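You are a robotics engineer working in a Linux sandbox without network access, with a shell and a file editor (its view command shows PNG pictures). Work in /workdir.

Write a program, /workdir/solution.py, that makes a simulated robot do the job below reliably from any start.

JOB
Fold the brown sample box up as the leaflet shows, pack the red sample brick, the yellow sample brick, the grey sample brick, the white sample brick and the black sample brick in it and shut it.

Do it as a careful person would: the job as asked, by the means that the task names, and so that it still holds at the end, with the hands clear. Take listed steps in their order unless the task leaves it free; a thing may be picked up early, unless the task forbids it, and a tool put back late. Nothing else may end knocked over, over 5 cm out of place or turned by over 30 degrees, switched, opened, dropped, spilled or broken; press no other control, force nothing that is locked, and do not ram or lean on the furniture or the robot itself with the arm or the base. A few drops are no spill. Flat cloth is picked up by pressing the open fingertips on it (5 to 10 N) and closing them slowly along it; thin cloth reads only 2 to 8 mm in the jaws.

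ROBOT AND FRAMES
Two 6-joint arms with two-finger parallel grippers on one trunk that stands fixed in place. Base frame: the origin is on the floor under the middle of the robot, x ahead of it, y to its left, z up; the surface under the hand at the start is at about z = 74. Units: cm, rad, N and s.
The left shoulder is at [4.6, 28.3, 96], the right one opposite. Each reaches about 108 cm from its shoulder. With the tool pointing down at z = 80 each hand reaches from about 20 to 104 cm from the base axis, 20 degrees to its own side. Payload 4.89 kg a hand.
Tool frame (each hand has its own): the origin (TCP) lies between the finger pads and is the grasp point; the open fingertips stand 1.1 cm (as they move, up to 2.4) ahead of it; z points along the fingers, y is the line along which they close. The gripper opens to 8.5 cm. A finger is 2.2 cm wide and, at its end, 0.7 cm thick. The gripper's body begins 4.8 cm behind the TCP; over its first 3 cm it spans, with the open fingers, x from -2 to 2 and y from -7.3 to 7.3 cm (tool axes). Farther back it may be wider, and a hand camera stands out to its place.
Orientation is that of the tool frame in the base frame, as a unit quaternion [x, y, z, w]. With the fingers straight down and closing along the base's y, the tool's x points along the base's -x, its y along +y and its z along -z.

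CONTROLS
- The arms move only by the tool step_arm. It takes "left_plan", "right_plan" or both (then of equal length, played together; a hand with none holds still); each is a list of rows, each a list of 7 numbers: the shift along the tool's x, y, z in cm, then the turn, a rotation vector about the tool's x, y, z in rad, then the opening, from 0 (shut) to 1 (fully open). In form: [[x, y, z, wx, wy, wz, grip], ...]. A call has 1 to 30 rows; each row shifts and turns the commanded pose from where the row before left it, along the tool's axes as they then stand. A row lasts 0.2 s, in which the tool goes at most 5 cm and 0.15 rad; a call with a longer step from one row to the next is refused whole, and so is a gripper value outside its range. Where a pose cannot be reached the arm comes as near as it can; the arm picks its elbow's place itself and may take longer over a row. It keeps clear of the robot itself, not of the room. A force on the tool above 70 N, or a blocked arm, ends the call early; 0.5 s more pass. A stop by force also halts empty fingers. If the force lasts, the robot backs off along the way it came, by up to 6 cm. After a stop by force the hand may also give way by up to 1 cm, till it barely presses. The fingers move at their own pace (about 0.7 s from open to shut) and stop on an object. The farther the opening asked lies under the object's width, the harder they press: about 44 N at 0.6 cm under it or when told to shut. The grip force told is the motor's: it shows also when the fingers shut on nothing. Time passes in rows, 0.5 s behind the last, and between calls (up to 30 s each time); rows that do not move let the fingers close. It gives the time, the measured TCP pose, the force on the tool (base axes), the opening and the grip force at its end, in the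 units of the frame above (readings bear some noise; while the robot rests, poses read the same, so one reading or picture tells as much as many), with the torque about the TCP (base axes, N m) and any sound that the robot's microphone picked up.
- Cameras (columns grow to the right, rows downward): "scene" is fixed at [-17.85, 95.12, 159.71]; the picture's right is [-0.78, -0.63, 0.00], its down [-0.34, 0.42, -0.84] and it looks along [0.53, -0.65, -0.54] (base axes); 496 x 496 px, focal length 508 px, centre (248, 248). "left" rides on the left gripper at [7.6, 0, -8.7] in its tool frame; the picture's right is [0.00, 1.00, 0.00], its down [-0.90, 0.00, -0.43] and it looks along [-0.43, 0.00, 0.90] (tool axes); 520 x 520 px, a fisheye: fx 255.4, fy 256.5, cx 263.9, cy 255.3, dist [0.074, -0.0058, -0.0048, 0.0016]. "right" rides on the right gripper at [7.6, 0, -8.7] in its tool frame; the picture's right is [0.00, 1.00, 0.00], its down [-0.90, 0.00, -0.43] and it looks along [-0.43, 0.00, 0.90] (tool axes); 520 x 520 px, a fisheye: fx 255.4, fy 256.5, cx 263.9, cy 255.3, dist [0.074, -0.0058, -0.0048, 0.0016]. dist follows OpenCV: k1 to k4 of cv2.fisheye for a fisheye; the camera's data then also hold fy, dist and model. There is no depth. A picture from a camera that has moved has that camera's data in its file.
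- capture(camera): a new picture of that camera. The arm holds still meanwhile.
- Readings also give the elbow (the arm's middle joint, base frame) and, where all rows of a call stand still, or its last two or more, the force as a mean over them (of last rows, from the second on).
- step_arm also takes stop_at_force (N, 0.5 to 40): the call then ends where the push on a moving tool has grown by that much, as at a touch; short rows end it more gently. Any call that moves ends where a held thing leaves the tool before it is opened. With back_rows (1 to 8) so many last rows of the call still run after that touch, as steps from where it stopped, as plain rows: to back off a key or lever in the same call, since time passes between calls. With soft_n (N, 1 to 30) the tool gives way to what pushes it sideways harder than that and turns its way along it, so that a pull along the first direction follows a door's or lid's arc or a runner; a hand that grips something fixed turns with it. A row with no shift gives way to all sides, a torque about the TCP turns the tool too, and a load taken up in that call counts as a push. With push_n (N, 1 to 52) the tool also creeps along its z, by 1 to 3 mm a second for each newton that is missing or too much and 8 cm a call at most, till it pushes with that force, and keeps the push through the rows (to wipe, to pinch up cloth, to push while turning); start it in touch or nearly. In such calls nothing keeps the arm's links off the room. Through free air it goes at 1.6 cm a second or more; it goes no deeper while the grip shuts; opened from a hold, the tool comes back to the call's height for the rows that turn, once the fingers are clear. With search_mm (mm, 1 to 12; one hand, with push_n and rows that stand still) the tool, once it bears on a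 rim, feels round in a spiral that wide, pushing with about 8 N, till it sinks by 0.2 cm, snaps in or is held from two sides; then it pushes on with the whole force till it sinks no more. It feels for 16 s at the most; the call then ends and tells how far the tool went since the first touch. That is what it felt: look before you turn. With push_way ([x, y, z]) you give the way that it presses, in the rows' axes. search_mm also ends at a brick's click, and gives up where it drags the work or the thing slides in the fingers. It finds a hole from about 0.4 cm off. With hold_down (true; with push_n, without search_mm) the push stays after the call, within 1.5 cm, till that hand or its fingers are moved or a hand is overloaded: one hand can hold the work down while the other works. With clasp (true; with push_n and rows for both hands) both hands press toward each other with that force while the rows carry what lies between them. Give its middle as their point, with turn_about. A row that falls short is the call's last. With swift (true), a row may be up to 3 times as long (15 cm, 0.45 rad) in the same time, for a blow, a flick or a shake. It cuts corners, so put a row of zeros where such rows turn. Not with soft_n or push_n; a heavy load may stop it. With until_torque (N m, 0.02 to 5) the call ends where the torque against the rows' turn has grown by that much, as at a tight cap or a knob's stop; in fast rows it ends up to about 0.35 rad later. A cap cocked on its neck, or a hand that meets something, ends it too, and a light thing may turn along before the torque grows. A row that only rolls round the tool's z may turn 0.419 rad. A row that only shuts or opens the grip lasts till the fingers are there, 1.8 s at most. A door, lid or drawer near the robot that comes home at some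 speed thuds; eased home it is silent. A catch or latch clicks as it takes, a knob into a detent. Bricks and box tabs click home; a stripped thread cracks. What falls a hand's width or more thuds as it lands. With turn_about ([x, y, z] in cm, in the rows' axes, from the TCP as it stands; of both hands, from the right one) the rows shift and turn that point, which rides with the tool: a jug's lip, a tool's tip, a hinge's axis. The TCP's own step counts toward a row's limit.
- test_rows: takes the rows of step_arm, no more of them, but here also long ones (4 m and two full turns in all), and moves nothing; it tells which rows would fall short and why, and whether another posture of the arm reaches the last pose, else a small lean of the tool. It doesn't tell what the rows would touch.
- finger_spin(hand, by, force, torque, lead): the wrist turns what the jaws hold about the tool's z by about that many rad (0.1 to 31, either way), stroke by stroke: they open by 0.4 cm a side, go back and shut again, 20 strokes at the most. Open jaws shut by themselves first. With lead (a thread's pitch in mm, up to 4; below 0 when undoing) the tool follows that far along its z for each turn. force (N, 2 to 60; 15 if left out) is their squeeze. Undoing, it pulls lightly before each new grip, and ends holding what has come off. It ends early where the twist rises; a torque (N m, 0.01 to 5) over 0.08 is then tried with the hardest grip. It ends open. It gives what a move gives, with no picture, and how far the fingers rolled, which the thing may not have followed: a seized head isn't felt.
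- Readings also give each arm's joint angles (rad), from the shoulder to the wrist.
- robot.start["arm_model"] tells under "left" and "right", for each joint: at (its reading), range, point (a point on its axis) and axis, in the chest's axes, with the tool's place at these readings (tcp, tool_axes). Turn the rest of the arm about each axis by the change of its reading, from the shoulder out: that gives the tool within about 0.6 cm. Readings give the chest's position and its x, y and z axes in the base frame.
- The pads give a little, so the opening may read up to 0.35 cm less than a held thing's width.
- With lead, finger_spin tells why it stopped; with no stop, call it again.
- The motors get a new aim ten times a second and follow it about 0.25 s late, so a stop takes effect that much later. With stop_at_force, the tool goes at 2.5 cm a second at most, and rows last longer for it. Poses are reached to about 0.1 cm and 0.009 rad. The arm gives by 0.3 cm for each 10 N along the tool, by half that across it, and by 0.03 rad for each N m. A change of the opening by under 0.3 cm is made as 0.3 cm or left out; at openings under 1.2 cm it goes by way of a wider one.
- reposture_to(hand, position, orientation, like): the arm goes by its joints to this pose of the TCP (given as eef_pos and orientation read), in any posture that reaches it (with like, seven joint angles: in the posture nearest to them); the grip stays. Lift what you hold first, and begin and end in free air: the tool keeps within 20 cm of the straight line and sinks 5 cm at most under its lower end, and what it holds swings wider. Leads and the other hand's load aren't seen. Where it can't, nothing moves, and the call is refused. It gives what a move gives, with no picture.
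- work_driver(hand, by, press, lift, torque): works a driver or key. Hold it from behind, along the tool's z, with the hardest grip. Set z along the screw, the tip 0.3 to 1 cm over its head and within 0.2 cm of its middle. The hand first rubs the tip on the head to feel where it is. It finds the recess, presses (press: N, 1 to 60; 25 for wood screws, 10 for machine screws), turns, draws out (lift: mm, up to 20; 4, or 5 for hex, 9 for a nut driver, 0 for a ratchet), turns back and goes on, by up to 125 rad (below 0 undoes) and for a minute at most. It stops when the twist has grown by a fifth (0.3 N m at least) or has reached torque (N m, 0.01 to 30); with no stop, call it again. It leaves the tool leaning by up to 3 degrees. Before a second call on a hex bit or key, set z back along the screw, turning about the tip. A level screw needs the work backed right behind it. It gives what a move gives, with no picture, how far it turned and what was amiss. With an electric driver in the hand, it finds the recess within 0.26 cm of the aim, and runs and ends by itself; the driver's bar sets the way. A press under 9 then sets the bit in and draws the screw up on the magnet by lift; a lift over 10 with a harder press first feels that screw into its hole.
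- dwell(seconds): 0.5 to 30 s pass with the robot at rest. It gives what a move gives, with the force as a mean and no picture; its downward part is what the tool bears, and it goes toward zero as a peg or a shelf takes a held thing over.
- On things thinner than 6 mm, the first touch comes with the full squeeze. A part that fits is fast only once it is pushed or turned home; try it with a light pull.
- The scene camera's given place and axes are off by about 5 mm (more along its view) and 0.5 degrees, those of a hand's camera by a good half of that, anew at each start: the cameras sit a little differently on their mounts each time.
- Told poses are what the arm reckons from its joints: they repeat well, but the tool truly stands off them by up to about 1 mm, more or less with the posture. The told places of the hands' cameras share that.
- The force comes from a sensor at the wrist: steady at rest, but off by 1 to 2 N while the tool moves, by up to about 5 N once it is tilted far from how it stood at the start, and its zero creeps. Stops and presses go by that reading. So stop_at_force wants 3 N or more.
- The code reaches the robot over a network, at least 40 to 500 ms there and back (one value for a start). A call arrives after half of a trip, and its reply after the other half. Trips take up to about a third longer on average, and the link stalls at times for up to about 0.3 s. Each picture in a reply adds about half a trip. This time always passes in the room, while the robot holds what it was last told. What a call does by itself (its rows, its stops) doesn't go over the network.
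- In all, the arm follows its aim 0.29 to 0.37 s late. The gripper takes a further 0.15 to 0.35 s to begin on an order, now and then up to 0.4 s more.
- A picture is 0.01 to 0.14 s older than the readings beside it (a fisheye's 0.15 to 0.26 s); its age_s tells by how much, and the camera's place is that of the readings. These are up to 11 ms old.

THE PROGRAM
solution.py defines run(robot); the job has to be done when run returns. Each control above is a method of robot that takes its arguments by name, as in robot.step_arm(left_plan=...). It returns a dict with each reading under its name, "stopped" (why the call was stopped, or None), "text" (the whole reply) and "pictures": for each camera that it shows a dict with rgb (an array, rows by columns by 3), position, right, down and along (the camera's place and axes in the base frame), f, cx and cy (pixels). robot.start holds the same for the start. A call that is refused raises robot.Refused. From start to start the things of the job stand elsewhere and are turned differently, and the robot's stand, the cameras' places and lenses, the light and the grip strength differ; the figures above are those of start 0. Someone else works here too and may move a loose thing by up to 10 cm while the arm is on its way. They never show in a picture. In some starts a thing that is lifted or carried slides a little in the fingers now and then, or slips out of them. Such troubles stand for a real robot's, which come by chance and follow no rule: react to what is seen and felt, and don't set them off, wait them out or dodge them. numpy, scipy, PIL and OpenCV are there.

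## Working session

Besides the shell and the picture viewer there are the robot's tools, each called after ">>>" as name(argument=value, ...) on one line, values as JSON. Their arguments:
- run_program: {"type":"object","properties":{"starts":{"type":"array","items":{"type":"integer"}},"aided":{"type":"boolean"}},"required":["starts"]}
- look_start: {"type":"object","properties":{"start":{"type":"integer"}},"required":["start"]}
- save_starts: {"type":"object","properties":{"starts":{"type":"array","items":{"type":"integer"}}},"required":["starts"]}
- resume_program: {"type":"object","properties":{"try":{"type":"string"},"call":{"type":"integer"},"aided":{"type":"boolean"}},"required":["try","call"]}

Start 0 reads:
clock: 0.0
left_eef_pos: [57.3, 23.22, 106.01]
left_orientation: [0.0, 1.0, 0.0, 0.0]
left_contact_force: [0.0, 0.0, 0.0]
left_ft_torque: [0.0, 0.0, 0.0]
left_opening: 8.53
left_finger_force: 0.1
left_joint angles: [0.103, 0.108, 0.0, 1.669, 1.777, 1.571, 0.103]
left_elbow: [10.51, 40.81, 138.28]
right_eef_pos: [55.45, -23.9, 103.7]
right_orientation: [-0.001, 1.0, 0.0, 0.0]
right_contact_force: [0.0, 0.0, 0.0]
right_ft_torque: [0.0, 0.0, 0.0]
right_opening: 8.53
right_finger_force: 0.0
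right_joint angles: [0.094, 0.075, 0.0, 1.766, 1.841, 1.571, 0.093]
right_elbow: [9.1, -40.99, 138.4]
chest position: [0.01, 0.03, 96.0]
chest axes: [[1.0, 0.0, 0.0], [0.0, 1.0, 0.0], [0.0, 0.0, 1.0]]
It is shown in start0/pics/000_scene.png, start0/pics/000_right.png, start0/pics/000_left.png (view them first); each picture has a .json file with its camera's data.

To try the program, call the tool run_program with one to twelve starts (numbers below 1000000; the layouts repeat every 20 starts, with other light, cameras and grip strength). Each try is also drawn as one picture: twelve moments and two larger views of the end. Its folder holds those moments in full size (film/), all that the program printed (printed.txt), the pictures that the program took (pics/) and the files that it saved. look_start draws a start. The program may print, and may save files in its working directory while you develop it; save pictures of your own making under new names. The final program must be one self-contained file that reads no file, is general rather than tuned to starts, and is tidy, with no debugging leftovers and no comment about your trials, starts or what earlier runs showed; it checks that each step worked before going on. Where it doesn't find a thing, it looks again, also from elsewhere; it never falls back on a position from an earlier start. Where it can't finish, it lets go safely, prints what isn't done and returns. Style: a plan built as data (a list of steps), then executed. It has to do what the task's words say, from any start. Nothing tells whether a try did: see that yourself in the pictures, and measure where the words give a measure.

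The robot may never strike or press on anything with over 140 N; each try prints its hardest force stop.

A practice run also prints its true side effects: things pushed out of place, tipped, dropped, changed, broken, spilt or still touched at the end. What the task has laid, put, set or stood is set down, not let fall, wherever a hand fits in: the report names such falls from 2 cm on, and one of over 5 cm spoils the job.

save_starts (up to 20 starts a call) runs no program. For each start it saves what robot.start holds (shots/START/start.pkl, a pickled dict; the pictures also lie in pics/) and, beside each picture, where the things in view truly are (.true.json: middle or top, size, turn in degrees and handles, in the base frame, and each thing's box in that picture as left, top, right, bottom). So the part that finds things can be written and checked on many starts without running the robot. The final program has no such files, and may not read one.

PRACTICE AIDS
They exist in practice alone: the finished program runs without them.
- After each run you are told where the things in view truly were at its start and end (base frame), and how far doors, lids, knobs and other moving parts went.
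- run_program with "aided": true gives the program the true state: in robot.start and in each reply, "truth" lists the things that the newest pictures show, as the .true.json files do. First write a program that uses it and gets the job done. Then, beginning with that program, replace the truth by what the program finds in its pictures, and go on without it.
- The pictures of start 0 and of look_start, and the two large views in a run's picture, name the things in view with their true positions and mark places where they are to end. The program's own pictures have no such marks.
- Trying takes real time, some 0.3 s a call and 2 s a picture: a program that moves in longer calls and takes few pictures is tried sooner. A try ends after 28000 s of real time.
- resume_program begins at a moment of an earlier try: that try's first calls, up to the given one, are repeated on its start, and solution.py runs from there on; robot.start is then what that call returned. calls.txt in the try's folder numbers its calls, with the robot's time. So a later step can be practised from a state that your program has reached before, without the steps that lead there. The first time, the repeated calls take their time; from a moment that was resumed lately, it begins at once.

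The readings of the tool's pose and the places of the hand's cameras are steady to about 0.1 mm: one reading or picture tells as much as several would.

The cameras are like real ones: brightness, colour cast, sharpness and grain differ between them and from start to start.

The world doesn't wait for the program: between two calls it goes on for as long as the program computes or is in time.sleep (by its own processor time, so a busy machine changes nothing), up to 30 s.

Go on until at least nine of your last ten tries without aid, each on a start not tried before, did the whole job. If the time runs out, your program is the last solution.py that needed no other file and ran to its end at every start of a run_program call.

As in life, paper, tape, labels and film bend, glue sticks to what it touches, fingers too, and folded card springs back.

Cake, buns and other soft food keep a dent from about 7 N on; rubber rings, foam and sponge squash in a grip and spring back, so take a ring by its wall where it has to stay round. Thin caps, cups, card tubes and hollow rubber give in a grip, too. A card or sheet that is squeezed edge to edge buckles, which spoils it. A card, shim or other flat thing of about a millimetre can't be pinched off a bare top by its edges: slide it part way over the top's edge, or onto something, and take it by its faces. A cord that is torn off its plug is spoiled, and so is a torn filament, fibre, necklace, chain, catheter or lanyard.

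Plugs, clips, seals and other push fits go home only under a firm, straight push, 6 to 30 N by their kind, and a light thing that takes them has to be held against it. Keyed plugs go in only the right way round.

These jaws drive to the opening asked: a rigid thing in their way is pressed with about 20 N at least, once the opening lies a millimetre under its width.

```bash
cd /workdir; ls -laR . | head -50; nproc; free -g; python3 -c "import sys, numpy, scipy, cv2; print(sys.version, numpy.__version__, scipy.__version__, cv2.__version__)"; for f in start0/pics/*.json; do echo $f; cat $f; echo; done
```

```text
.:
total 16
drwxr-xr-x  4 agent agent 4096 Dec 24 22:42 .
drwxr-xr-x 22 root  root  4096 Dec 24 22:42 ..
drwxr-xr-x  2 agent agent 4096 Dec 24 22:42 pics
drwxr-xr-x  3 agent agent 4096 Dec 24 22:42 start0

./pics:
total 8
drwxr-xr-x 2 agent agent 4096 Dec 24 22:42 .
drwxr-xr-x 4 agent agent 4096 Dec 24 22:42 ..

./start0:
total 12
drwxr-xr-x 3 agent agent 4096 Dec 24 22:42 .
drwxr-xr-x 4 agent agent 4096 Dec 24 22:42 ..
drwxr-xr-x 2 agent agent 4096 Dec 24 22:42 pics

./start0/pics:
total 1092
drwxr-xr-x 2 agent agent   4096 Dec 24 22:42 .
drwxr-xr-x 3 agent agent   4096 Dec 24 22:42 ..
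-rw-r--r-- 1 agent agent    270 Jan  1  1970 000_left.json
-rw-r--r-- 1 agent agent 361197 Jan  1  1970 000_left.png
-rw-r--r-- 1 agent agent    267 Jan  1  1970 000_right.json
-rw-r--r-- 1 agent agent 401614 Jan  1  1970 000_right.png
-rw-r--r-- 1 agent agent    196 Jan  1  1970 000_scene.json
-rw-r--r-- 1 agent agent 327454 Jan  1  1970 000_scene.png
2
               total        used        free      shared  buff/cache   available
Mem:               3           0           3           0           0           3
Swap:              0           0           0
3.13.15 (main, Aug  5 2026, 12:25:43) [GCC 15.3.0] 2.3.5 1.16.1 4.12.0
start0/pics/000_left.json
{"position": [49.6, 23.27, 114.67], "right": [0.0012, 1.0, -0.0008], "down": [0.9027, -0.0007, 0.4304], "along": [0.4304, -0.0012, -0.9027], "f": 255.4, "cx": 263.9, "cy": 255.3, "fy": 256.5, "dist": [0.074, -0.0058, -0.0048, 0.0016], "model": "fisheye", "age_s": 0.199}
start0/pics/000_right.json
{"position": [47.76, -24.01, 112.26], "right": [-0.0002, 1.0, 0.0], "down": [0.9032, 0.0002, 0.4292], "along": [0.4292, 0.0001, -0.9032], "f": 255.4, "cx": 263.9, "cy": 255.3, "fy": 256.5, "dist": [0.074, -0.0058, -0.0048, 0.0016], "model": "fisheye", "age_s": 0.196}
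start0/pics/000_scene.json
{"position": [-17.85, 95.12, 159.71], "right": [-0.7785, -0.6276, 0.0], "down": [-0.3406, 0.4225, -0.8399], "along": [0.5272, -0.6539, -0.5427], "f": 508.5, "cx": 248.0, "cy": 248.0, "age_s": 0.1}
```

View /workdir/start0/pics/000_scene.png

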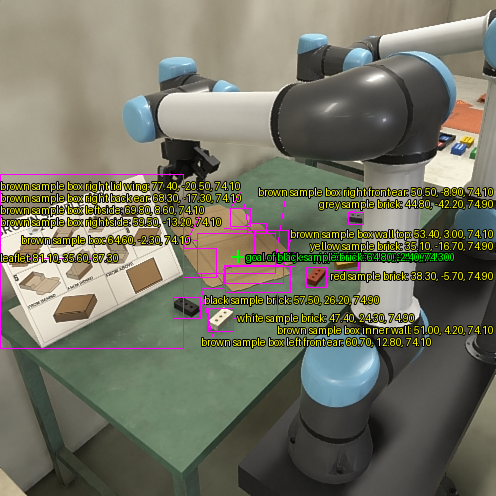

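View /workdir/start0/pics/000_right.png

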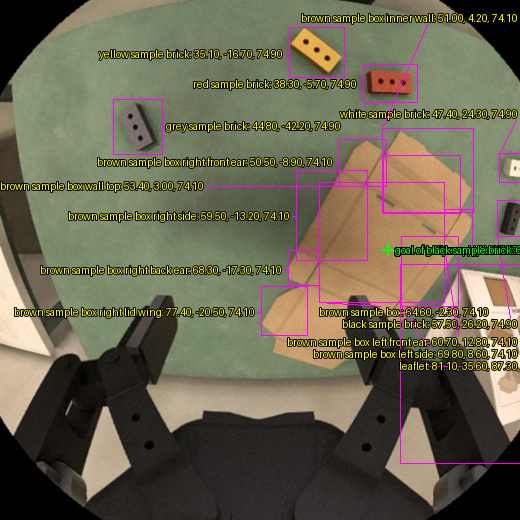

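View /workdir/start0/pics/000_left.png

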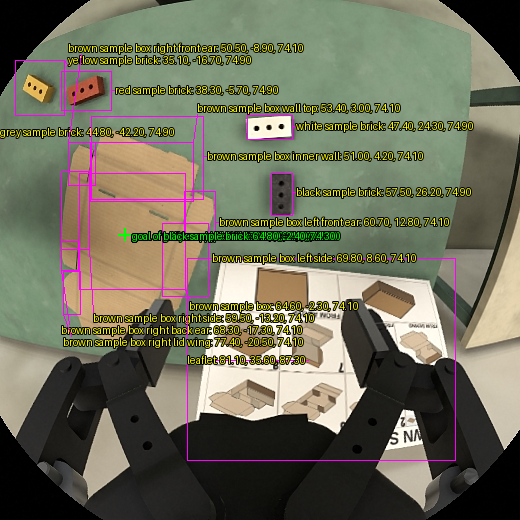

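>>> save_starts(starts=[0,1,2,3,4,5,6,7,8,9,10,11,12,13,14,15,16,17,18,19])

```text
shots/0: start.pkl, pics/000_scene.true.json, pics/000_right.true.json, pics/000_left.true.json
shots/1: start.pkl, pics/000_scene.true.json, pics/000_right.true.json, pics/000_left.true.json
shots/2: start.pkl, pics/000_scene.true.json, pics/000_right.true.json, pics/000_left.true.json
shots/3: start.pkl, pics/000_scene.true.json, pics/000_right.true.json, pics/000_left.true.json
shots/4: start.pkl, pics/000_scene.true.json, pics/000_right.true.json, pics/000_left.true.json
shots/5: start.pkl, pics/000_scene.true.json, pics/000_right.true.json, pics/000_left.true.json
shots/6: start.pkl, pics/000_scene.true.json, pics/000_right.true.json, pics/000_left.true.json
shots/7: start.pkl, pics/000_scene.true.json, pics/000_right.true.json, pics/000_left.true.json
shots/8: start.pkl, pics/000_scene.true.json, pics/000_right.true.json, pics/000_left.true.json
shots/9: start.pkl, pics/000_scene.true.json, pics/000_right.true.json, pics/000_left.true.json
shots/10: start.pkl, pics/000_scene.true.json, pics/000_right.true.json, pics/000_left.true.json
shots/11: start.pkl, pics/000_scene.true.json, pics/000_right.true.json, pics/000_left.true.json
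shots/12: start.pkl, pics/000_scene.true.json, pics/000_right.true.json, pics/000_left.true.json
shots/13: start.pkl, pics/000_scene.true.json, pics/000_right.true.json, pics/000_left.true.json
shots/14: start.pkl, pics/000_scene.true.json, pics/000_right.true.json, pics/000_left.true.json
shots/15: start.pkl, pics/000_scene.true.json, pics/000_right.true.json, pics/000_left.true.json
shots/16: start.pkl, pics/000_scene.true.json, pics/000_right.true.json, pics/000_left.true.json
shots/17: start.pkl, pics/000_scene.true.json, pics/000_right.true.json, pics/000_left.true.json
shots/18: start.pkl, pics/000_scene.true.json, pics/000_right.true.json, pics/000_left.true.json
shots/19: start.pkl, pics/000_scene.true.json, pics/000_right.true.json, pics/000_left.true.json
```

```bash
cd /workdir; ls shots/0/pics; python3 -c "
import json
for c in ['scene','right','left']:
    d=json.load(open(f'shots/0/pics/000_{c}.true.json'))
    print(c)
    if isinstance(d,list):
        for t in d: print(t)
    else: print(json.dumps(d)[:6000])
"; python3 -c "
import pickle
d=pickle.load(open('shots/0/start.pkl','rb'))
for k,v in d.items():
    if k=='pictures':
        for c,p in v.items(): print(c,{a:(b.shape if hasattr(b,'shape') and a=='rgb' else b) for a,b in p.items()})
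    else: print(k,repr(v))
"
```

```text
000_left.json
000_left.png
000_left.true.json
000_right.json
000_right.png
000_right.true.json
000_scene.json
000_scene.png
000_scene.true.json
scene
{"time_s": 0.0, "things": [{"name": "brown sample box", "centre": [64.6, -2.3, 74.1], "size": [19.3, 14.8, 0.3], "yaw": -115.0, "tilt": 0, "foot_top_z": [74.0, 74.3], "box": [197, 233, 275, 273]}, {"name": "red sample brick", "centre": [38.3, -5.7, 74.9], "size": [6.4, 3.0, 1.9], "yaw": 96.0, "tilt": 0, "foot_top_z": [74.0, 75.9], "box": [306, 267, 326, 287]}, {"name": "brown sample box inside", "top": [64.8, -2.4, 74.3], "size": [16.6, 11.1], "yaw": -115.0}, {"name": "yellow sample brick", "centre": [35.1, -16.7, 74.9], "size": [6.4, 3.0, 1.9], "yaw": 54.0, "tilt": 0, "foot_top_z": [74.0, 75.9], "box": [333, 256, 358, 270]}, {"name": "grey sample brick", "centre": [44.8, -42.2, 74.9], "size": [6.4, 3.0, 1.9], "yaw": 22.0, "tilt": 0, "foot_top_z": [74.0, 75.9], "box": [348, 212, 363, 224]}, {"name": "white sample brick", "centre": [47.4, 24.3, 74.9], "size": [6.4, 3.0, 1.9], "yaw": 94.0, "tilt": 0, "foot_top_z": [74.0, 75.9], "box": [208, 308, 233, 331]}, {"name": "black sample brick", "centre": [57.5, 26.2, 74.9], "size": [6.4, 3.0, 1.9], "yaw": -180.0, "tilt": 0, "foot_top_z": [74.0, 75.9], "box": [173, 297, 200, 318]}, {"name": "brown sample box right side", "centre": [59.5, -13.2, 74.1], "moves": "turns", "axis": [-0.9, 0.43, 0.0], "pivot": [60.5, -11.0, 74.1], "now": 0.0, "shut_open": [90.0, 0.0], "box": [254, 230, 288, 256]}, {"name": "brown sample box right back ear", "centre": [68.3, -17.3, 74.1], "handles": [[70.3, -17.8, 74.1]], "moves": "turns", "axis": [-0.43, -0.9, 0.0], "pivot": [65.9, -16.2, 74.1], "now": 0.0, "shut_open": [90.0, 0.0], "box": [247, 223, 266, 233]}, {"name":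 "brown sample box right front ear", "centre": [50.5, -8.9, 74.1], "handles": [[48.6, -7.5, 74.1]], "moves": "turns", "axis": [0.43, 0.9, 0.0], "pivot": [53.1, -10.2, 74.1], "now": -0.0, "shut_open": [90.0, 0.0], "box": [276, 252, 295, 266]}, {"name": "brown sample box left front ear", "centre": [60.7, 12.8, 74.1], "handles": [[58.3, 12.9, 74.1]], "moves": "turns", "axis": [0.43, 0.9, 0.0], "pivot": [63.4, 11.6, 74.1], "now": -0.0, "shut_open": [90.0, 0.0], "box": [201, 273, 223, 288]}, {"name": "leaflet", "centre": [81.1, 35.6, 87.3], "size": [42.0, 19.3, 26.5], "yaw": -97.0, "tilt": 0, "foot_top_z": [74.0, 100.5], "box": [0, 174, 183, 348]}, {"name": "brown sample box right lid wing", "centre": [77.4, -20.5, 74.1], "handles": [[77.8, -22.1, 74.1]], "moves": "turns", "axis": [-0.9, 0.43, 0.0], "pivot": [77.9, -18.7, 74.1], "now": 0.0, "shut_open": [90.0, 0.0], "box": [230, 208, 250, 226]}, {"name": "brown sample box left side", "centre": [69.8, 8.6, 74.1], "moves": "turns", "axis": [0.9, -0.43, 0.0], "pivot": [68.8, 6.4, 74.1], "now": 0.0, "shut_open": [90.0, 0.0], "box": [183, 248, 216, 277]}, {"name": "brown sample box inner wall", "centre": [51.0, 4.2, 74.1], "handles": [[49.6, 4.8, 74.1]], "moves": "turns", "axis": [0.43, 0.9, 0.0], "pivot": [53.1, 3.2, 74.1], "now": 0.0, "shut_open": [90.0, 0.0], "box": [225, 266, 290, 292]}, {"name": "brown sample box wall top", "centre": [53.4, 3.0, 74.1], "moves": "turns", "axis": [0.43, 0.9, 0.0], "pivot": [53.7, 2.9, 74.1], "now": -0.0, "shut_open": [90.0, 0.0], "box": [224, 265, 283, 283]}]}
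right
{"time_s": 0.0, "things": [{"name": "brown sample box", "centre": [64.6, -2.3, 74.1], "size": [19.3, 14.8, 0.3], "yaw": -115.0, "tilt": 0, "foot_top_z": [74.0, 74.3], "box": [319, 182, 444, 302]}, {"name": "red sample brick", "centre": [38.3, -5.7, 74.9], "size": [6.4, 3.0, 1.9], "yaw": 96.0, "tilt": 0, "foot_top_z": [74.0, 75.9], "box": [363, 64, 417, 102]}, {"name": "brown sample box inside", "top": [64.8, -2.4, 74.3], "size": [16.6, 11.1], "yaw": -115.0}, {"name": "yellow sample brick", "centre": [35.1, -16.7, 74.9], "size": [6.4, 3.0, 1.9], "yaw": 54.0, "tilt": 0, "foot_top_z": [74.0, 75.9], "box": [289, 27, 344, 77]}, {"name": "grey sample brick", "centre": [44.8, -42.2, 74.9], "size": [6.4, 3.0, 1.9], "yaw": 22.0, "tilt": 0, "foot_top_z": [74.0, 75.9], "box": [113, 99, 162, 154]}, {"name": "white sample brick", "centre": [47.4, 24.3, 74.9], "size": [6.4, 3.0, 1.9], "yaw": 94.0, "tilt": 0, "foot_top_z": [74.0, 75.9], "box": [499, 153, 534, 182]}, {"name": "black sample brick", "centre": [57.5, 26.2, 74.9], "size": [6.4, 3.0, 1.9], "yaw": -180.0, "tilt": 0, "foot_top_z": [74.0, 75.9], "box": [497, 200, 524, 236]}, {"name": "brown sample box right side", "centre": [59.5, -13.2, 74.1], "moves": "turns", "axis": [-0.9, 0.43, 0.0], "pivot": [60.5, -11.0, 74.1], "now": 0.0, "shut_open": [90.0, 0.0], "box": [296, 170, 367, 260]}, {"name": "brown sample box right back ear", "centre": [68.3, -17.3, 74.1], "handles": [[70.3, -17.8, 74.1]], "moves": "turns", "axis": [-0.43, -0.9, 0.0], "pivot": [65.9, -16.2, 74.1], "now": 0.0, "shut_open": [90.0, 0.0], "box": [288, 250, 319, 285]}, {"name": "brown sample box right front ear", "centre": [50.5, -8.9, 74.1], "handles": [[48.6, -7.5, 74.1]], "moves": "turns", "axis": [0.43, 0.9, 0.0], "pivot": [53.1, -10.2, 74.1], "now": -0.0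, "shut_open": [90.0, 0.0], "box": [339, 139, 386, 186]}, {"name": "brown sample box left front ear", "centre": [60.7, 12.8, 74.1], "handles": [[58.3, 12.9, 74.1]], "moves": "turns", "axis": [0.43, 0.9, 0.0], "pivot": [63.4, 11.6, 74.1], "now": -0.0, "shut_open": [90.0, 0.0], "box": [444, 209, 472, 247]}, {"name": "leaflet", "centre": [81.1, 35.6, 87.3], "size": [42.0, 19.3, 26.5], "yaw": -97.0, "tilt": 0, "foot_top_z": [74.0, 100.5], "box": [400, 264, 577, 463]}, {"name": "brown sample box right lid wing", "centre": [77.4, -20.5, 74.1], "handles": [[77.8, -22.1, 74.1]], "moves": "turns", "axis": [-0.9, 0.43, 0.0], "pivot": [77.9, -18.7, 74.1], "now": 0.0, "shut_open": [90.0, 0.0], "box": [261, 286, 307, 335]}, {"name": "brown sample box left side", "centre": [69.8, 8.6, 74.1], "moves": "turns", "axis": [0.9, -0.43, 0.0], "pivot": [68.8, 6.4, 74.1], "now": 0.0, "shut_open": [90.0, 0.0], "box": [401, 236, 458, 306]}, {"name": "brown sample box inner wall", "centre": [51.0, 4.2, 74.1], "handles": [[49.6, 4.8, 74.1]], "moves": "turns", "axis": [0.43, 0.9, 0.0], "pivot": [53.1, 3.2, 74.1], "now": 0.0, "shut_open": [90.0, 0.0], "box": [382, 128, 473, 212]}, {"name": "brown sample box wall top", "centre": [53.4, 3.0, 74.1], "moves": "turns", "axis": [0.43, 0.9, 0.0], "pivot": [53.7, 2.9, 74.1], "now": -0.0, "shut_open": [90.0, 0.0], "box": [383, 155, 460, 213]}]}
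left
{"time_s": 0.0, "things": [{"name": "brown sample box", "centre": [64.6, -2.3, 74.1], "size": [19.3, 14.8, 0.3], "yaw": -115.0, "tilt": 0, "foot_top_z": [74.0, 74.3], "box": [79, 173, 185, 289]}, {"name": "red sample brick", "centre": [38.3, -5.7, 74.9], "size": [6.4, 3.0, 1.9], "yaw": 96.0, "tilt": 0, "foot_top_z": [74.0, 75.9], "box": [61, 71, 111, 110]}, {"name": "brown sample box inside", "top": [64.8, -2.4, 74.3], "size": [16.6, 11.1], "yaw": -115.0}, {"name": "yellow sample brick", "centre": [35.1, -16.7, 74.9], "size": [6.4, 3.0, 1.9], "yaw": 54.0, "tilt": 0, "foot_top_z": [74.0, 75.9], "box": [15, 60, 64, 115]}, {"name": "grey sample brick", "centre": [44.8, -42.2, 74.9], "size": [6.4, 3.0, 1.9], "yaw": 22.0, "tilt": 0, "foot_top_z": [74.0, 75.9], "box": [-41, 140, -10, 183]}, {"name": "white sample brick", "centre": [47.4, 24.3, 74.9], "size": [6.4, 3.0, 1.9], "yaw": 94.0, "tilt": 0, "foot_top_z": [74.0, 75.9], "box": [247, 115, 292, 139]}, {"name": "black sample brick", "centre": [57.5, 26.2, 74.9], "size": [6.4, 3.0, 1.9], "yaw": -180.0, "tilt": 0, "foot_top_z": [74.0, 75.9], "box": [271, 173, 292, 215]}, {"name": "brown sample box right side", "centre": [59.5, -13.2, 74.1], "moves": "turns", "axis": [-0.9, 0.43, 0.0], "pivot": [60.5, -11.0, 74.1], "now": 0.0, "shut_open": [90.0, 0.0], "box": [61, 171, 89, 249]}, {"name": "brown sample box right back ear", "centre": [68.3, -17.3, 74.1], "handles": [[70.3, -17.8, 74.1]], "moves": "turns", "axis": [-0.43, -0.9, 0.0], "pivot": [65.9, -16.2, 74.1], "now": 0.0, "shut_open": [90.0, 0.0], "box": [61, 241, 78, 270]}, {"name": "brown sample box right front ear", "centre": [50.5, -8.9, 74.1], "handles": [[48.6, -7.5, 74.1]], "moves": "turns", "axis": [0.43, 0.9, 0.0], "pivot": [53.1, -10.2, 74.1], "now": -0.0, "shut_open":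 [90.0, 0.0], "box": [68, 142, 95, 185]}, {"name": "brown sample box left front ear", "centre": [60.7, 12.8, 74.1], "handles": [[58.3, 12.9, 74.1]], "moves": "turns", "axis": [0.43, 0.9, 0.0], "pivot": [63.4, 11.6, 74.1], "now": -0.0, "shut_open": [90.0, 0.0], "box": [184, 191, 215, 234]}, {"name": "leaflet", "centre": [81.1, 35.6, 87.3], "size": [42.0, 19.3, 26.5], "yaw": -97.0, "tilt": 0, "foot_top_z": [74.0, 100.5], "box": [187, 258, 455, 460]}, {"name": "brown sample box right lid wing", "centre": [77.4, -20.5, 74.1], "handles": [[77.8, -22.1, 74.1]], "moves": "turns", "axis": [-0.9, 0.43, 0.0], "pivot": [77.9, -18.7, 74.1], "now": 0.0, "shut_open": [90.0, 0.0], "box": [63, 271, 80, 314]}, {"name": "brown sample box left side", "centre": [69.8, 8.6, 74.1], "moves": "turns", "axis": [0.9, -0.43, 0.0], "pivot": [68.8, 6.4, 74.1], "now": 0.0, "shut_open": [90.0, 0.0], "box": [162, 223, 208, 296]}, {"name": "brown sample box inner wall", "centre": [51.0, 4.2, 74.1], "handles": [[49.6, 4.8, 74.1]], "moves": "turns", "axis": [0.43, 0.9, 0.0], "pivot": [53.1, 3.2, 74.1], "now": 0.0, "shut_open": [90.0, 0.0], "box": [91, 116, 203, 199]}, {"name": "brown sample box wall top", "centre": [53.4, 3.0, 74.1], "moves": "turns", "axis": [0.43, 0.9, 0.0], "pivot": [53.7, 2.9, 74.1], "now": -0.0, "shut_open": [90.0, 0.0], "box": [90, 142, 193, 201]}]}
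stopped None
text 'clock: 0.0\nleft_eef_pos: [57.3, 23.22, 106.01]\nleft_orientation: [0.0, 1.0, 0.0, 0.0]\nleft_contact_force: [0.0, 0.0, 0.0]\nleft_ft_torque: [0.0, 0.0, 0.0]\nleft_opening: 8.53\nleft_finger_force: 0.1\nleft_joint angles: [0.103, 0.108, 0.0, 1.669, 1.777, 1.571, 0.103]\nleft_elbow: [10.51, 40.81, 138.28]\nright_eef_pos: [55.45, -23.9, 103.7]\nright_orientation: [-0.001, 1.0, 0.0, 0.0]\nright_contact_force: [0.0, 0.0, 0.0]\nright_ft_torque: [0.0, 0.0, 0.0]\nright_opening: 8.53\nright_finger_force: 0.0\nright_joint angles: [0.094, 0.075, 0.0, 1.766, 1.841, 1.571, 0.093]\nright_elbow: [9.1, -40.99, 138.4]\nchest position: [0.01, 0.03, 96.0]\nchest axes: [[1.0, 0.0, 0.0], [0.0, 1.0, 0.0], [0.0, 0.0, 1.0]]'
clock 0.0
left_eef_pos [57.3, 23.22, 106.01]
left_orientation [0.0, 1.0, 0.0, 0.0]
left_contact_force [0.0, 0.0, 0.0]
left_ft_torque [0.0, 0.0, 0.0]
left_opening 8.53
left_finger_force 0.1
left_joint angles [0.103, 0.108, 0.0, 1.669, 1.777, 1.571, 0.103]
left_elbow [10.51, 40.81, 138.28]
right_eef_pos [55.45, -23.9, 103.7]
right_orientation [-0.001, 1.0, 0.0, 0.0]
right_contact_force [0.0, 0.0, 0.0]
right_ft_torque [0.0, 0.0, 0.0]
right_opening 8.53
right_finger_force 0.0
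right_joint angles [0.094, 0.075, 0.0, 1.766, 1.841, 1.571, 0.093]
right_elbow [9.1, -40.99, 138.4]
chest position [0.01, 0.03, 96.0]
chest axes [[1.0, 0.0, 0.0], [0.0, 1.0, 0.0], [0.0, 0.0, 1.0]]
scene {'position': array([-17.85,  95.12, 159.71]), 'right': array([-0.7785, -0.6276,  0.    ]), 'down': array([-0.3406,  0.4225, -0.8399]), 'along': array([ 0.5272, -0.6539, -0.5427]), 'f': 508.5, 'cx': 248.0, 'cy': 248.0, 'age_s': 0.1, 'rgb': (496, 496, 3)}
right {'position': array([ 47.76, -24.01, 112.26]), 'right': array([-2.e-04,  1.e+00,  0.e+00]), 'down': array([9.032e-01, 2.000e-04, 4.292e-01]), 'along': array([ 4.292e-01,  1.000e-04, -9.032e-01]), 'f': 255.4, 'cx': 263.9, 'cy': 255.3, 'fy': 256.5, 'dist': array([ 0.074 , -0.0058, -0.0048,  0.0016]), 'model': 'fisheye', 'age_s': 0.196, 'rgb': (520, 520, 3)}
left {'position': array([ 49.6 ,  23.27, 114.67]), 'right': array([ 1.2e-03,  1.0e+00, -8.0e-04]), 'down': array([ 9.027e-01, -7.000e-04,  4.304e-01]), 'along': array([ 0.4304, -0.0012, -0.9027]), 'f': 255.4, 'cx': 263.9, 'cy': 255.3, 'fy': 256.5, 'dist': array([ 0.074 , -0.0058, -0.0048,  0.0016]), 'model': 'fisheye', 'age_s': 0.199, 'rgb': (520, 520, 3)}
arm_model {'left': {'at': [0.10297, 0.10786, 0.0, 1.66941, 1.77744, 1.57062, 0.10315], 'range': [[-2.96706, 2.96706], [-1.65806, 1.95477], [0.0, 0.0], [0.03491, 2.86234], [-1.15192, 4.76475], [-2.96706, 2.96706], [-3.05433, 3.05433]], 'point': [[6.0, 42.0, 0.0], [4.58, 28.27, 0.0], [4.58, 28.27, 0.0], [10.48, 40.83, 42.25], [48.64, 36.89, 34.22], [47.34, 24.25, 34.22], [57.29, 23.22, 24.22]], 'axis': [[0.0, 0.0, -1.0], [0.1028, 0.9947, 0.0], [0.0, 0.0, 0.0], [0.1028, 0.9947, 0.0], [-0.1028, -0.9947, 0.0], [0.9947, -0.1028, 0.0002], [-0.0002, 0.0003, 1.0]], 'slides': [False, False, False, False, False, False, False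], 'tcp': [57.29, 23.22, 10.02], 'tool_axes': [[-1.0, -0.0001, -0.0002], [-0.0001, 1.0, -0.0003], [0.0002, -0.0003, -1.0]]}, 'right': {'at': [0.0939, 0.07505, 0.0, 1.76645, 1.8408, 1.57062, 0.09233], 'range': [[-2.96706, 2.96706], [-1.65806, 1.95477], [0.0, 0.0], [0.03491, 2.86234], [-1.15192, 4.76475], [-2.96706, 2.96706], [-3.05433, 3.05433]], 'point': [[6.0, -42.0, 0.0], [4.71, -28.26, 0.0], [4.71, -28.26, 0.0], [9.11, -41.0, 42.38], [46.71, -37.46, 31.9], [45.52, -24.82, 31.9], [55.47, -23.88, 21.89]], 'axis': [[0.0, 0.0, 1.0], [-0.0937, 0.9956, 0.0], [0.0, 0.0, 0.0], [-0.0937, 0.9956, 0.0], [0.0937, -0.9956, 0.0], [-0.9956, -0.0937, 0.0007], [-0.0007, 0.0001, -1.0]], 'slides': [False, False, False, False, False, False, False], 'tcp': [55.46, -23.88, 7.69], 'tool_axes': [[-1.0, -0.0015, 0.0007], [-0.0015, 1.0, 0.0001], [-0.0007, 0.0001, -1.0]]}}
```

```bash
cd /workdir; mkdir -p tmp; cat > tmp/mont.py <<'E'
import sys, cv2, numpy as np
def mont(files, out, cols, scale=1.0, labels=None):
    ims=[cv2.imread(f) if isinstance(f,str) else f for f in files]
    ims=[cv2.resize(i,None,fx=scale,fy=scale,interpolation=cv2.INTER_AREA if scale<1 else cv2.INTER_CUBIC) for i in ims]
    h=max(i.shape[0] for i in ims); w=max(i.shape[1] for i in ims)
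    rows=(len(ims)+cols-1)//cols
    M=np.zeros((rows*h,cols*w,3),np.uint8)
    for k,i in enumerate(ims):
        r,c=divmod(k,cols); M[r*h:r*h+i.shape[0],c*w:c*w+i.shape[1]]=i
        cv2.putText(M,str(labels[k]) if labels else str(k),(c*w+4,r*h+16),0,0.55,(0,255,255),2)
    cv2.imwrite(out,M)
if __name__=='__main__':
    import os
    fs=sys.argv[4:]
    mont(fs,sys.argv[1],int(sys.argv[2]),float(sys.argv[3]),[os.path.basename(f)[:-4] for f in fs])
E
python3 -c "
import sys; sys.path.insert(0,'tmp')
from mont import mont
mont([f'shots/{i}/pics/000_scene.png' for i in range(20)],'tmp/scenes.png',5,0.75)
mont([f'shots/0/pics/000_{c}.png' for c in ['scene','left','right']],'tmp/s0.png',3,1.25)
"
python3 - <<'E'
import json
for s in range(20):
    T={}
    for c in ['scene','right','left']:
        for t in json.load(open(f'/workdir/shots/{s}/pics/000_{c}.true.json'))['things']: T[t['name']]=t
    b=T['brown sample box']
    print(s,b['centre'],b['size'],b['yaw'],'| leaflet',T.get('leaflet',{}).get('centre'),T.get('leaflet',{}).get('yaw'))
    print('    ',[(n.split()[0],t['centre'][:2],t['yaw'],t['size']) if n.startswith('red') else (n.split()[0],t['centre'][:2],t['yaw']) for n,t in T.items() if 'brick' in n], [n for n in T if 'sample' not in n and n!='leaflet'])
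E
```

```text
0 [64.6, -2.3, 74.1] [19.3, 14.8, 0.3] -115.0 | leaflet [81.1, 35.6, 87.3] -97.0
     [('red', [38.3, -5.7], 96.0, [6.4, 3.0, 1.9]), ('yellow', [35.1, -16.7], 54.0), ('grey', [44.8, -42.2], 22.0), ('white', [47.4, 24.3], 94.0), ('black', [57.5, 26.2], -180.0)] []
1 [50.2, 0.3, 74.1] [19.3, 14.8, 0.3] 74.0 | leaflet [82.0, 45.7, 87.3] -99.0
     [('red', [47.2, -30.5], 172.0, [6.4, 3.0, 1.9]), ('yellow', [75.4, -21.0], -157.0), ('grey', [67.0, -29.2], -136.0), ('white', [53.5, 31.6], 75.0), ('black', [63.3, 19.9], 108.0)] []
2 [66.0, 6.9, 74.1] [19.3, 14.8, 0.3] -77.0 | leaflet [96.1, 45.3, 87.3] -84.0
     [('red', [51.7, -20.6], -107.0, [6.4, 3.0, 1.9]), ('yellow', [73.6, -19.6], -148.0), ('grey', [57.0, -31.8], -71.0), ('white', [52.5, 30.2], -173.0), ('black', [79.4, 30.0], -108.0)] []
3 [48.6, -4.0, 74.1] [19.3, 14.8, 0.3] -88.0 | leaflet [76.5, 35.3, 87.3] -101.0
     [('red', [54.6, -27.9], 36.0, [6.4, 3.0, 1.9]), ('yellow', [44.5, -26.2], 2.0), ('grey', [63.9, -21.0], -35.0), ('white', [55.2, 24.6], 44.0), ('black', [46.6, 21.9], -162.0)] []
4 [57.4, 7.9, 74.1] [19.3, 14.8, 0.3] -74.0 | leaflet [76.9, 49.9, 87.3] -90.0
     [('red', [46.7, -15.2], 107.0, [6.4, 3.0, 1.9]), ('yellow', [31.9, -5.7], -97.0), ('grey', [27.4, -20.4], 142.0), ('white', [41.7, 27.0], 38.0), ('black', [28.8, 25.5], 157.0)] []
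5 [52.6, 8.5, 74.1] [19.3, 14.8, 0.3] -112.0 | leaflet [82.7, 38.1, 87.3] -83.0
     [('red', [45.1, -21.3], -3.0, [6.4, 3.0, 1.9]), ('yellow', [61.9, -16.8], -95.0), ('grey', [55.5, -27.4], 98.0), ('white', [43.2, 26.7], -169.0), ('black', [65.5, 30.6], -112.0)] []
6 [49.0, 3.1, 74.1] [19.3, 14.8, 0.3] -99.0 | leaflet [86.2, 41.4, 87.3] -86.0
     [('red', [59.7, -25.5], 83.0, [6.4, 3.0, 1.9]), ('yellow', [53.2, -17.8], -74.0), ('grey', [36.9, -17.5], 119.0), ('white', [37.1, 22.0], -161.0), ('black', [59.4, 33.7], 100.0)] []
7 [35.8, -13.2, 74.1] [19.3, 14.8, 0.3] -102.0 | leaflet [67.9, 26.4, 87.3] -98.0
     [('red', [45.2, -43.1], 66.0, [6.4, 3.0, 1.9]), ('yellow', [38.5, -31.0], 162.0), ('grey', [54.1, -38.5], 127.0), ('white', [35.7, 12.5], -122.0), ('black', [45.3, 11.8], -71.0)] []
8 [50.3, -0.3, 74.1] [19.3, 14.8, 0.3] -102.0 | leaflet None None
     [('red', [44.3, -20.0], 126.0, [6.4, 3.0, 1.9]), ('yellow', [79.9, -13.1], 69.0), ('grey', [61.1, -23.4], 19.0), ('white', [43.1, 32.6], 14.0), ('black', [58.1, 28.9], 168.0)] []
9 [54.6, 1.6, 74.1] [19.3, 14.8, 0.3] -83.0 | leaflet None None
     [('red', [54.1, -22.7], -3.0, [6.4, 3.0, 1.9]), ('yellow', [39.6, -26.6], 63.0), ('grey', [30.5, -22.3], -98.0), ('white', [37.7, 28.9], -120.0), ('black', [48.9, 21.4], -65.0)] []
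10 [64.4, 5.8, 74.1] [19.3, 14.8, 0.3] -148.0 | leaflet None None
     [('red', [39.5, 0.7], 144.0, [6.4, 3.0, 1.9]), ('yellow', [39.1, -19.5], 30.0), ('grey', [59.9, -19.8], 165.0), ('white', [39.1, 29.9], -151.0), ('black', [37.5, 17.8], -72.0)] []
11 [43.6, -4.2, 74.1] [19.3, 14.8, 0.3] -73.0 | leaflet None None
     [('red', [28.2, -21.7], -144.0, [6.4, 3.0, 1.9]), ('yellow', [42.8, -35.0], -4.0), ('grey', [58.3, -26.1], -110.0), ('white', [32.6, 26.1], 37.0), ('black', [43.6, 16.6], -6.0)] []
12 [42.9, 0.2, 74.1] [19.3, 14.8, 0.3] -124.0 | leaflet [77.3, 39.2, 87.3] -89.0
     [('red', [52.0, -29.0], -162.0, [6.4, 3.0, 1.9]), ('yellow', [31.2, -19.2], 66.0), ('grey', [62.2, -32.8], 155.0), ('white', [39.4, 27.1], -169.0), ('black', [59.7, 29.3], -108.0)] []
13 [48.2, 9.1, 74.1] [19.3, 14.8, 0.3] -105.0 | leaflet [80.2, 47.9, 87.3] -88.0
     [('red', [61.5, -23.8], 36.0, [6.4, 3.0, 1.9]), ('yellow', [47.4, -10.0], 86.0), ('grey', [55.5, -11.6], -157.0), ('white', [56.0, 35.3], -71.0), ('black', [58.1, 44.3], 176.0)] []
14 [61.2, -20.3, 74.1] [19.3, 14.8, 0.3] 12.0 | leaflet None None
     [('red', [47.8, -38.0], 155.0, [6.4, 3.0, 1.9]), ('yellow', [67.9, -45.9], 12.0), ('grey', [42.3, -25.3], 2.0), ('white', [60.5, 24.8], 48.0), ('black', [49.7, 19.4], -36.0)] []
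15 [67.8, -4.3, 74.1] [19.3, 14.8, 0.3] 80.0 | leaflet None None
     [('red', [46.7, -20.6], 131.0, [6.4, 3.0, 1.9]), ('yellow', [62.5, -23.9], -2.0), ('grey', [84.2, -25.5], -8.0), ('white', [55.7, 20.5], 140.0), ('black', [71.6, 24.1], 152.0)] []
16 [56.0, -5.7, 74.1] [19.3, 14.8, 0.3] -114.0 | leaflet None None
     [('red', [65.9, -30.9], -68.0, [6.4, 3.0, 1.9]), ('yellow', [76.7, -35.6], -92.0), ('grey', [56.5, -37.0], -27.0), ('white', [46.1, 18.0], -21.0), ('black', [64.6, 10.6], 148.0)] []
17 [69.1, -3.0, 74.1] [19.3, 14.8, 0.3] 68.0 | leaflet [87.3, 35.5, 87.3] -98.0
     [('red', [37.8, -11.6], 67.0, [6.4, 3.0, 1.9]), ('yellow', [44.5, -26.3], 30.0), ('grey', [65.5, -27.1], 125.0), ('white', [47.3, 35.5], -109.0), ('black', [60.0, 27.1], 52.0)] []
18 [62.2, -3.4, 74.1] [19.3, 14.8, 0.3] 74.0 | leaflet None None
     [('red', [61.8, -36.0], 67.0, [6.4, 3.0, 1.9]), ('yellow', [33.6, -27.9], 109.0), ('grey', [51.9, -31.3], -5.0), ('white', [50.7, 17.3], -93.0), ('black', [38.7, 23.4], 4.0)] []
19 [41.9, 8.5, 74.1] [19.3, 14.8, 0.3] -97.0 | leaflet [78.7, 46.8, 87.3] -78.0
     [('red', [41.3, -16.4], 51.0, [6.4, 3.0, 1.9]), ('yellow', [31.1, -7.9], 10.0), ('grey', [60.9, -10.2], 144.0), ('white', [47.8, 36.8], -130.0), ('black', [57.7, 34.6], -99.0)] []
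```

View /workdir/tmp/scenes.png

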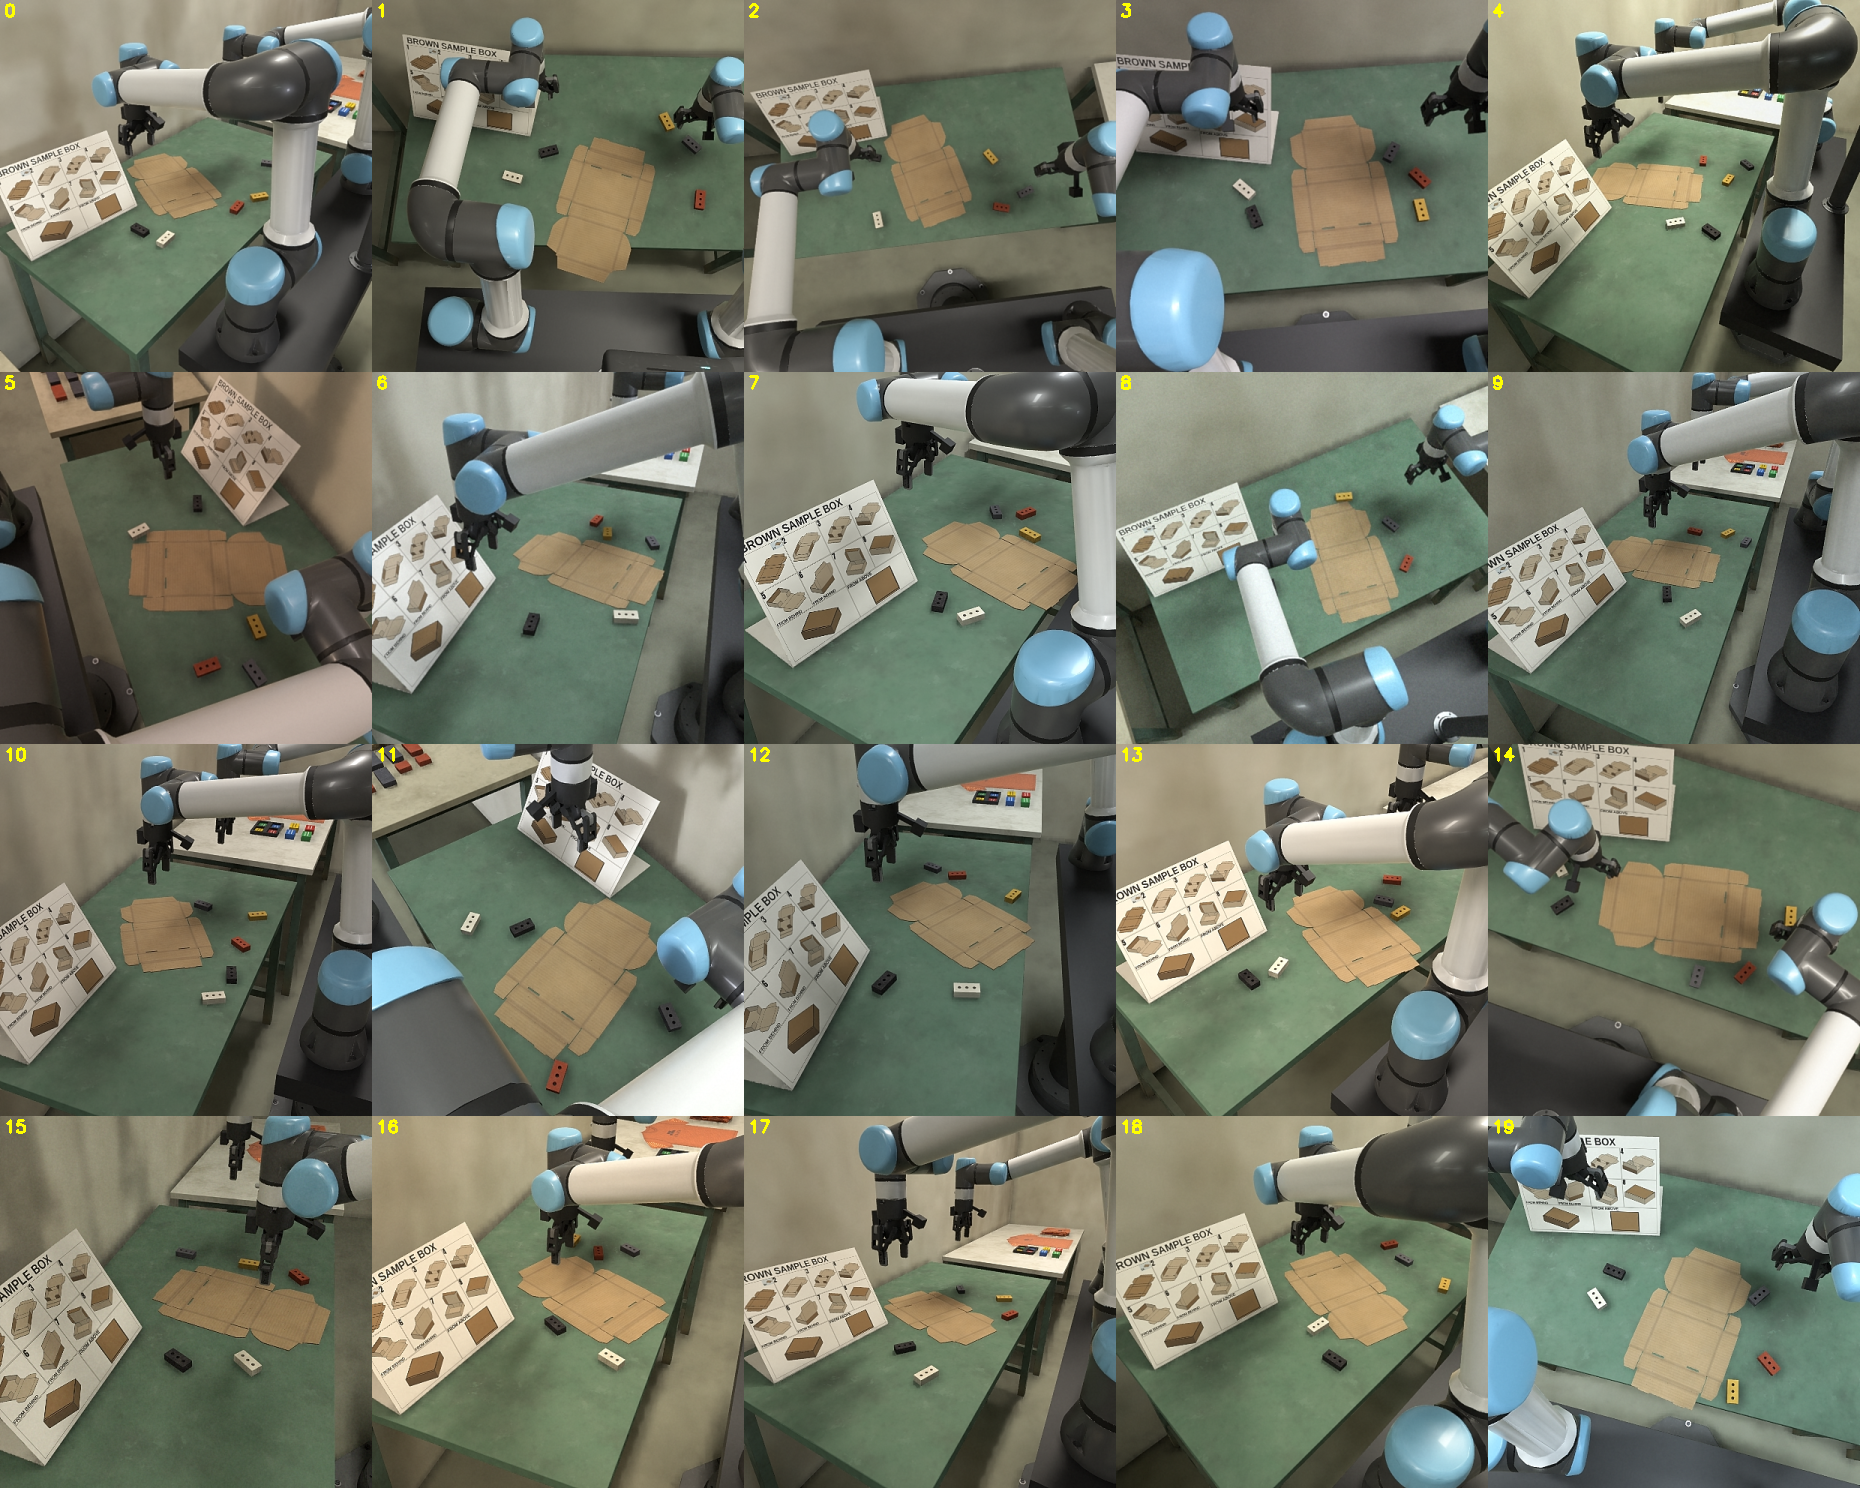

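View /workdir/tmp/s0.png

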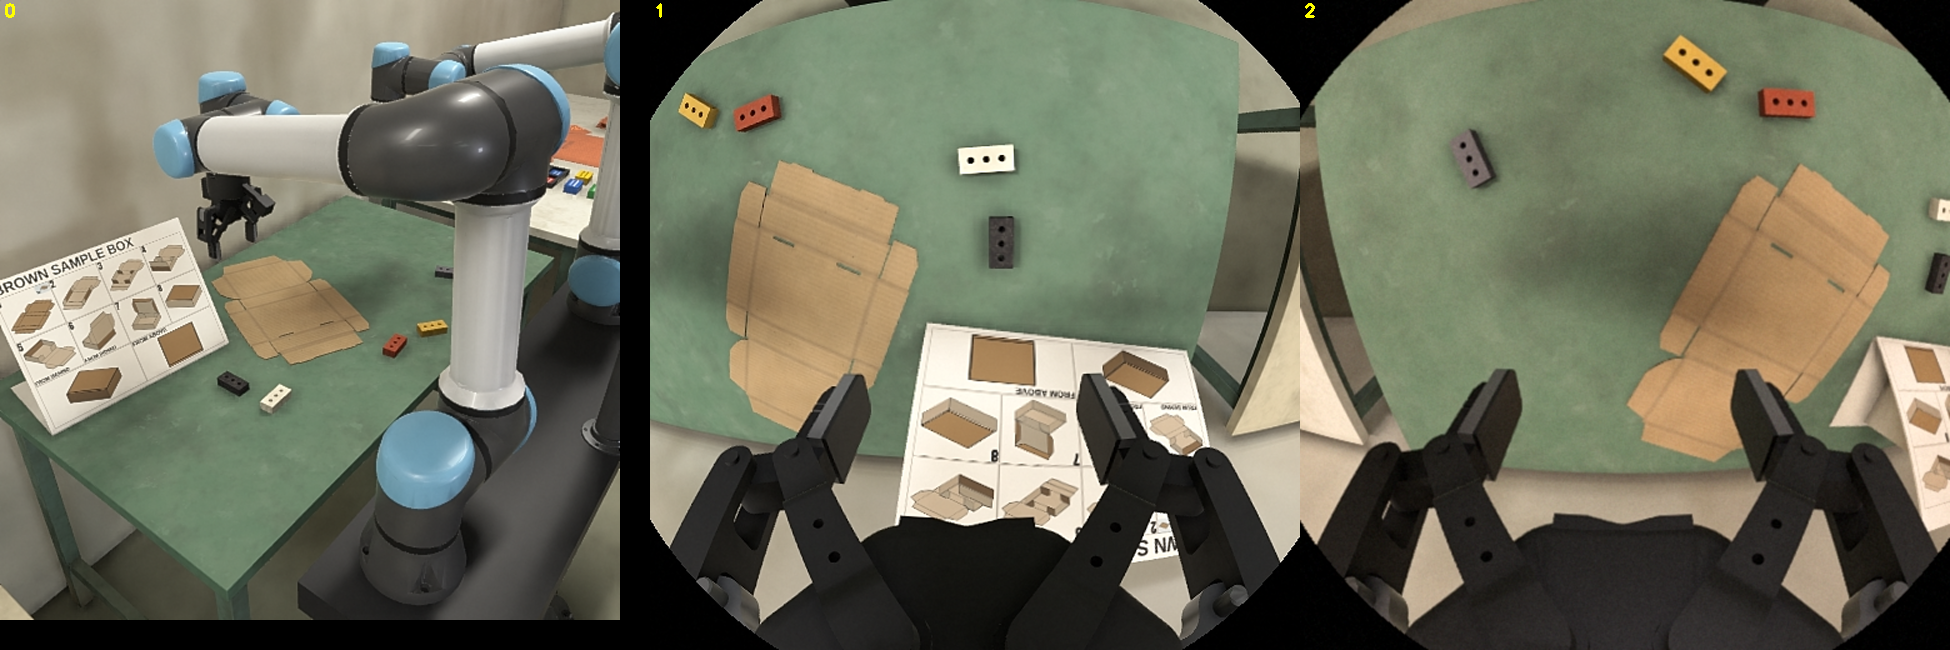

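```bash
cd /workdir; mkdir -p dev; cat > dev/lib0.py <<'E'
import numpy as np, cv2, time
from scipy.spatial.transform import Rotation as Rot
def unit(v):
    v=np.asarray(v,float); return v/np.linalg.norm(v)
def frame(z,y):
    z=unit(z); y=np.asarray(y,float); y=unit(y-z*(y@z)); return np.column_stack([np.cross(y,z),y,z])
class Bot:
    def __init__(s,robot):
        s.r=robot; s.last=robot.start
        s.grip={h:1.0 for h in('left','right')}
    def pose(s,h):
        return np.array(s.last[h+'_eef_pos'],float),Rot.from_quat(s.last[h+'_orientation']).as_matrix()
    def rows(s,h,way,step=4.5,turn=0.14):
        p,R=s.pose(h); out=[]
        for (q,Q,g) in way:
            q=np.asarray(q,float)
            w=Rot.from_matrix(R.T@Q).as_rotvec()
            n=max(1,int(np.ceil(max(np.linalg.norm(q-p)/step,np.linalg.norm(w)/turn))))
            d=(q-p)/n
            for i in range(n):
                out.append([*map(float,R.T@d),*map(float,w/n),float(g)])
                R=R@Rot.from_rotvec(w/n).as_matrix()
            p=q
        return out
    def go(s,h,way,step=4.5,turn=0.14,**kw):
        rows=s.rows(h,way,step,turn)
        for i in range(0,len(rows),30):
            s.last=s.r.step_arm(**{h+'_plan':rows[i:i+30]},**kw)
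            if s.last['stopped']: print('STOP',s.last['stopped']); break
        return s.last
E
cat > dev/e1.py <<'E'
def run(robot):
    b=Bot(robot)
    print([m for m in dir(robot) if not m.startswith('__')])
    T={t['name']:t for t in robot.start['truth']} if isinstance(robot.start['truth'],list) else robot.start['truth']
    print(T.keys())
    c=np.array([81.1,35.6,87.3]); yaw=np.radians(-97)
    u=np.array([np.cos(yaw),np.sin(yaw),0]); f=np.array([-np.sin(yaw),np.cos(yaw),0])
    n=f*np.cos(np.radians(27))-np.array([0,0,1])*np.sin(np.radians(27))
    up=np.cross(u,n)*1
    if up[2]<0: up=-up
    c=c-f*3
    a=np.radians(52.5)
    R=frame(f*np.cos(a)-np.array([0,0,1])*np.sin(a),-u)
    for du,dv,dist in [(0,0,30),(-14,7,17),(-4,7,17),(5,7,17),(14,7,17),(14,0,17),(5,0,17),(-4,0,17),(-14,0,17),(-10,-4,19),(10,-4,19)]:
        cam=c+u*du+up*dv-n*dist
        p=cam-R@np.array([7.6,0,-8.7])
        r=b.go('left',[(p,R,1)])
        print(p,r['text'],list(r['pictures']))
        r=robot.capture(camera='left')
    print(r['text'], r.keys())
E
cat dev/lib0.py dev/e1.py > solution.py
```

```text
(no output)
```

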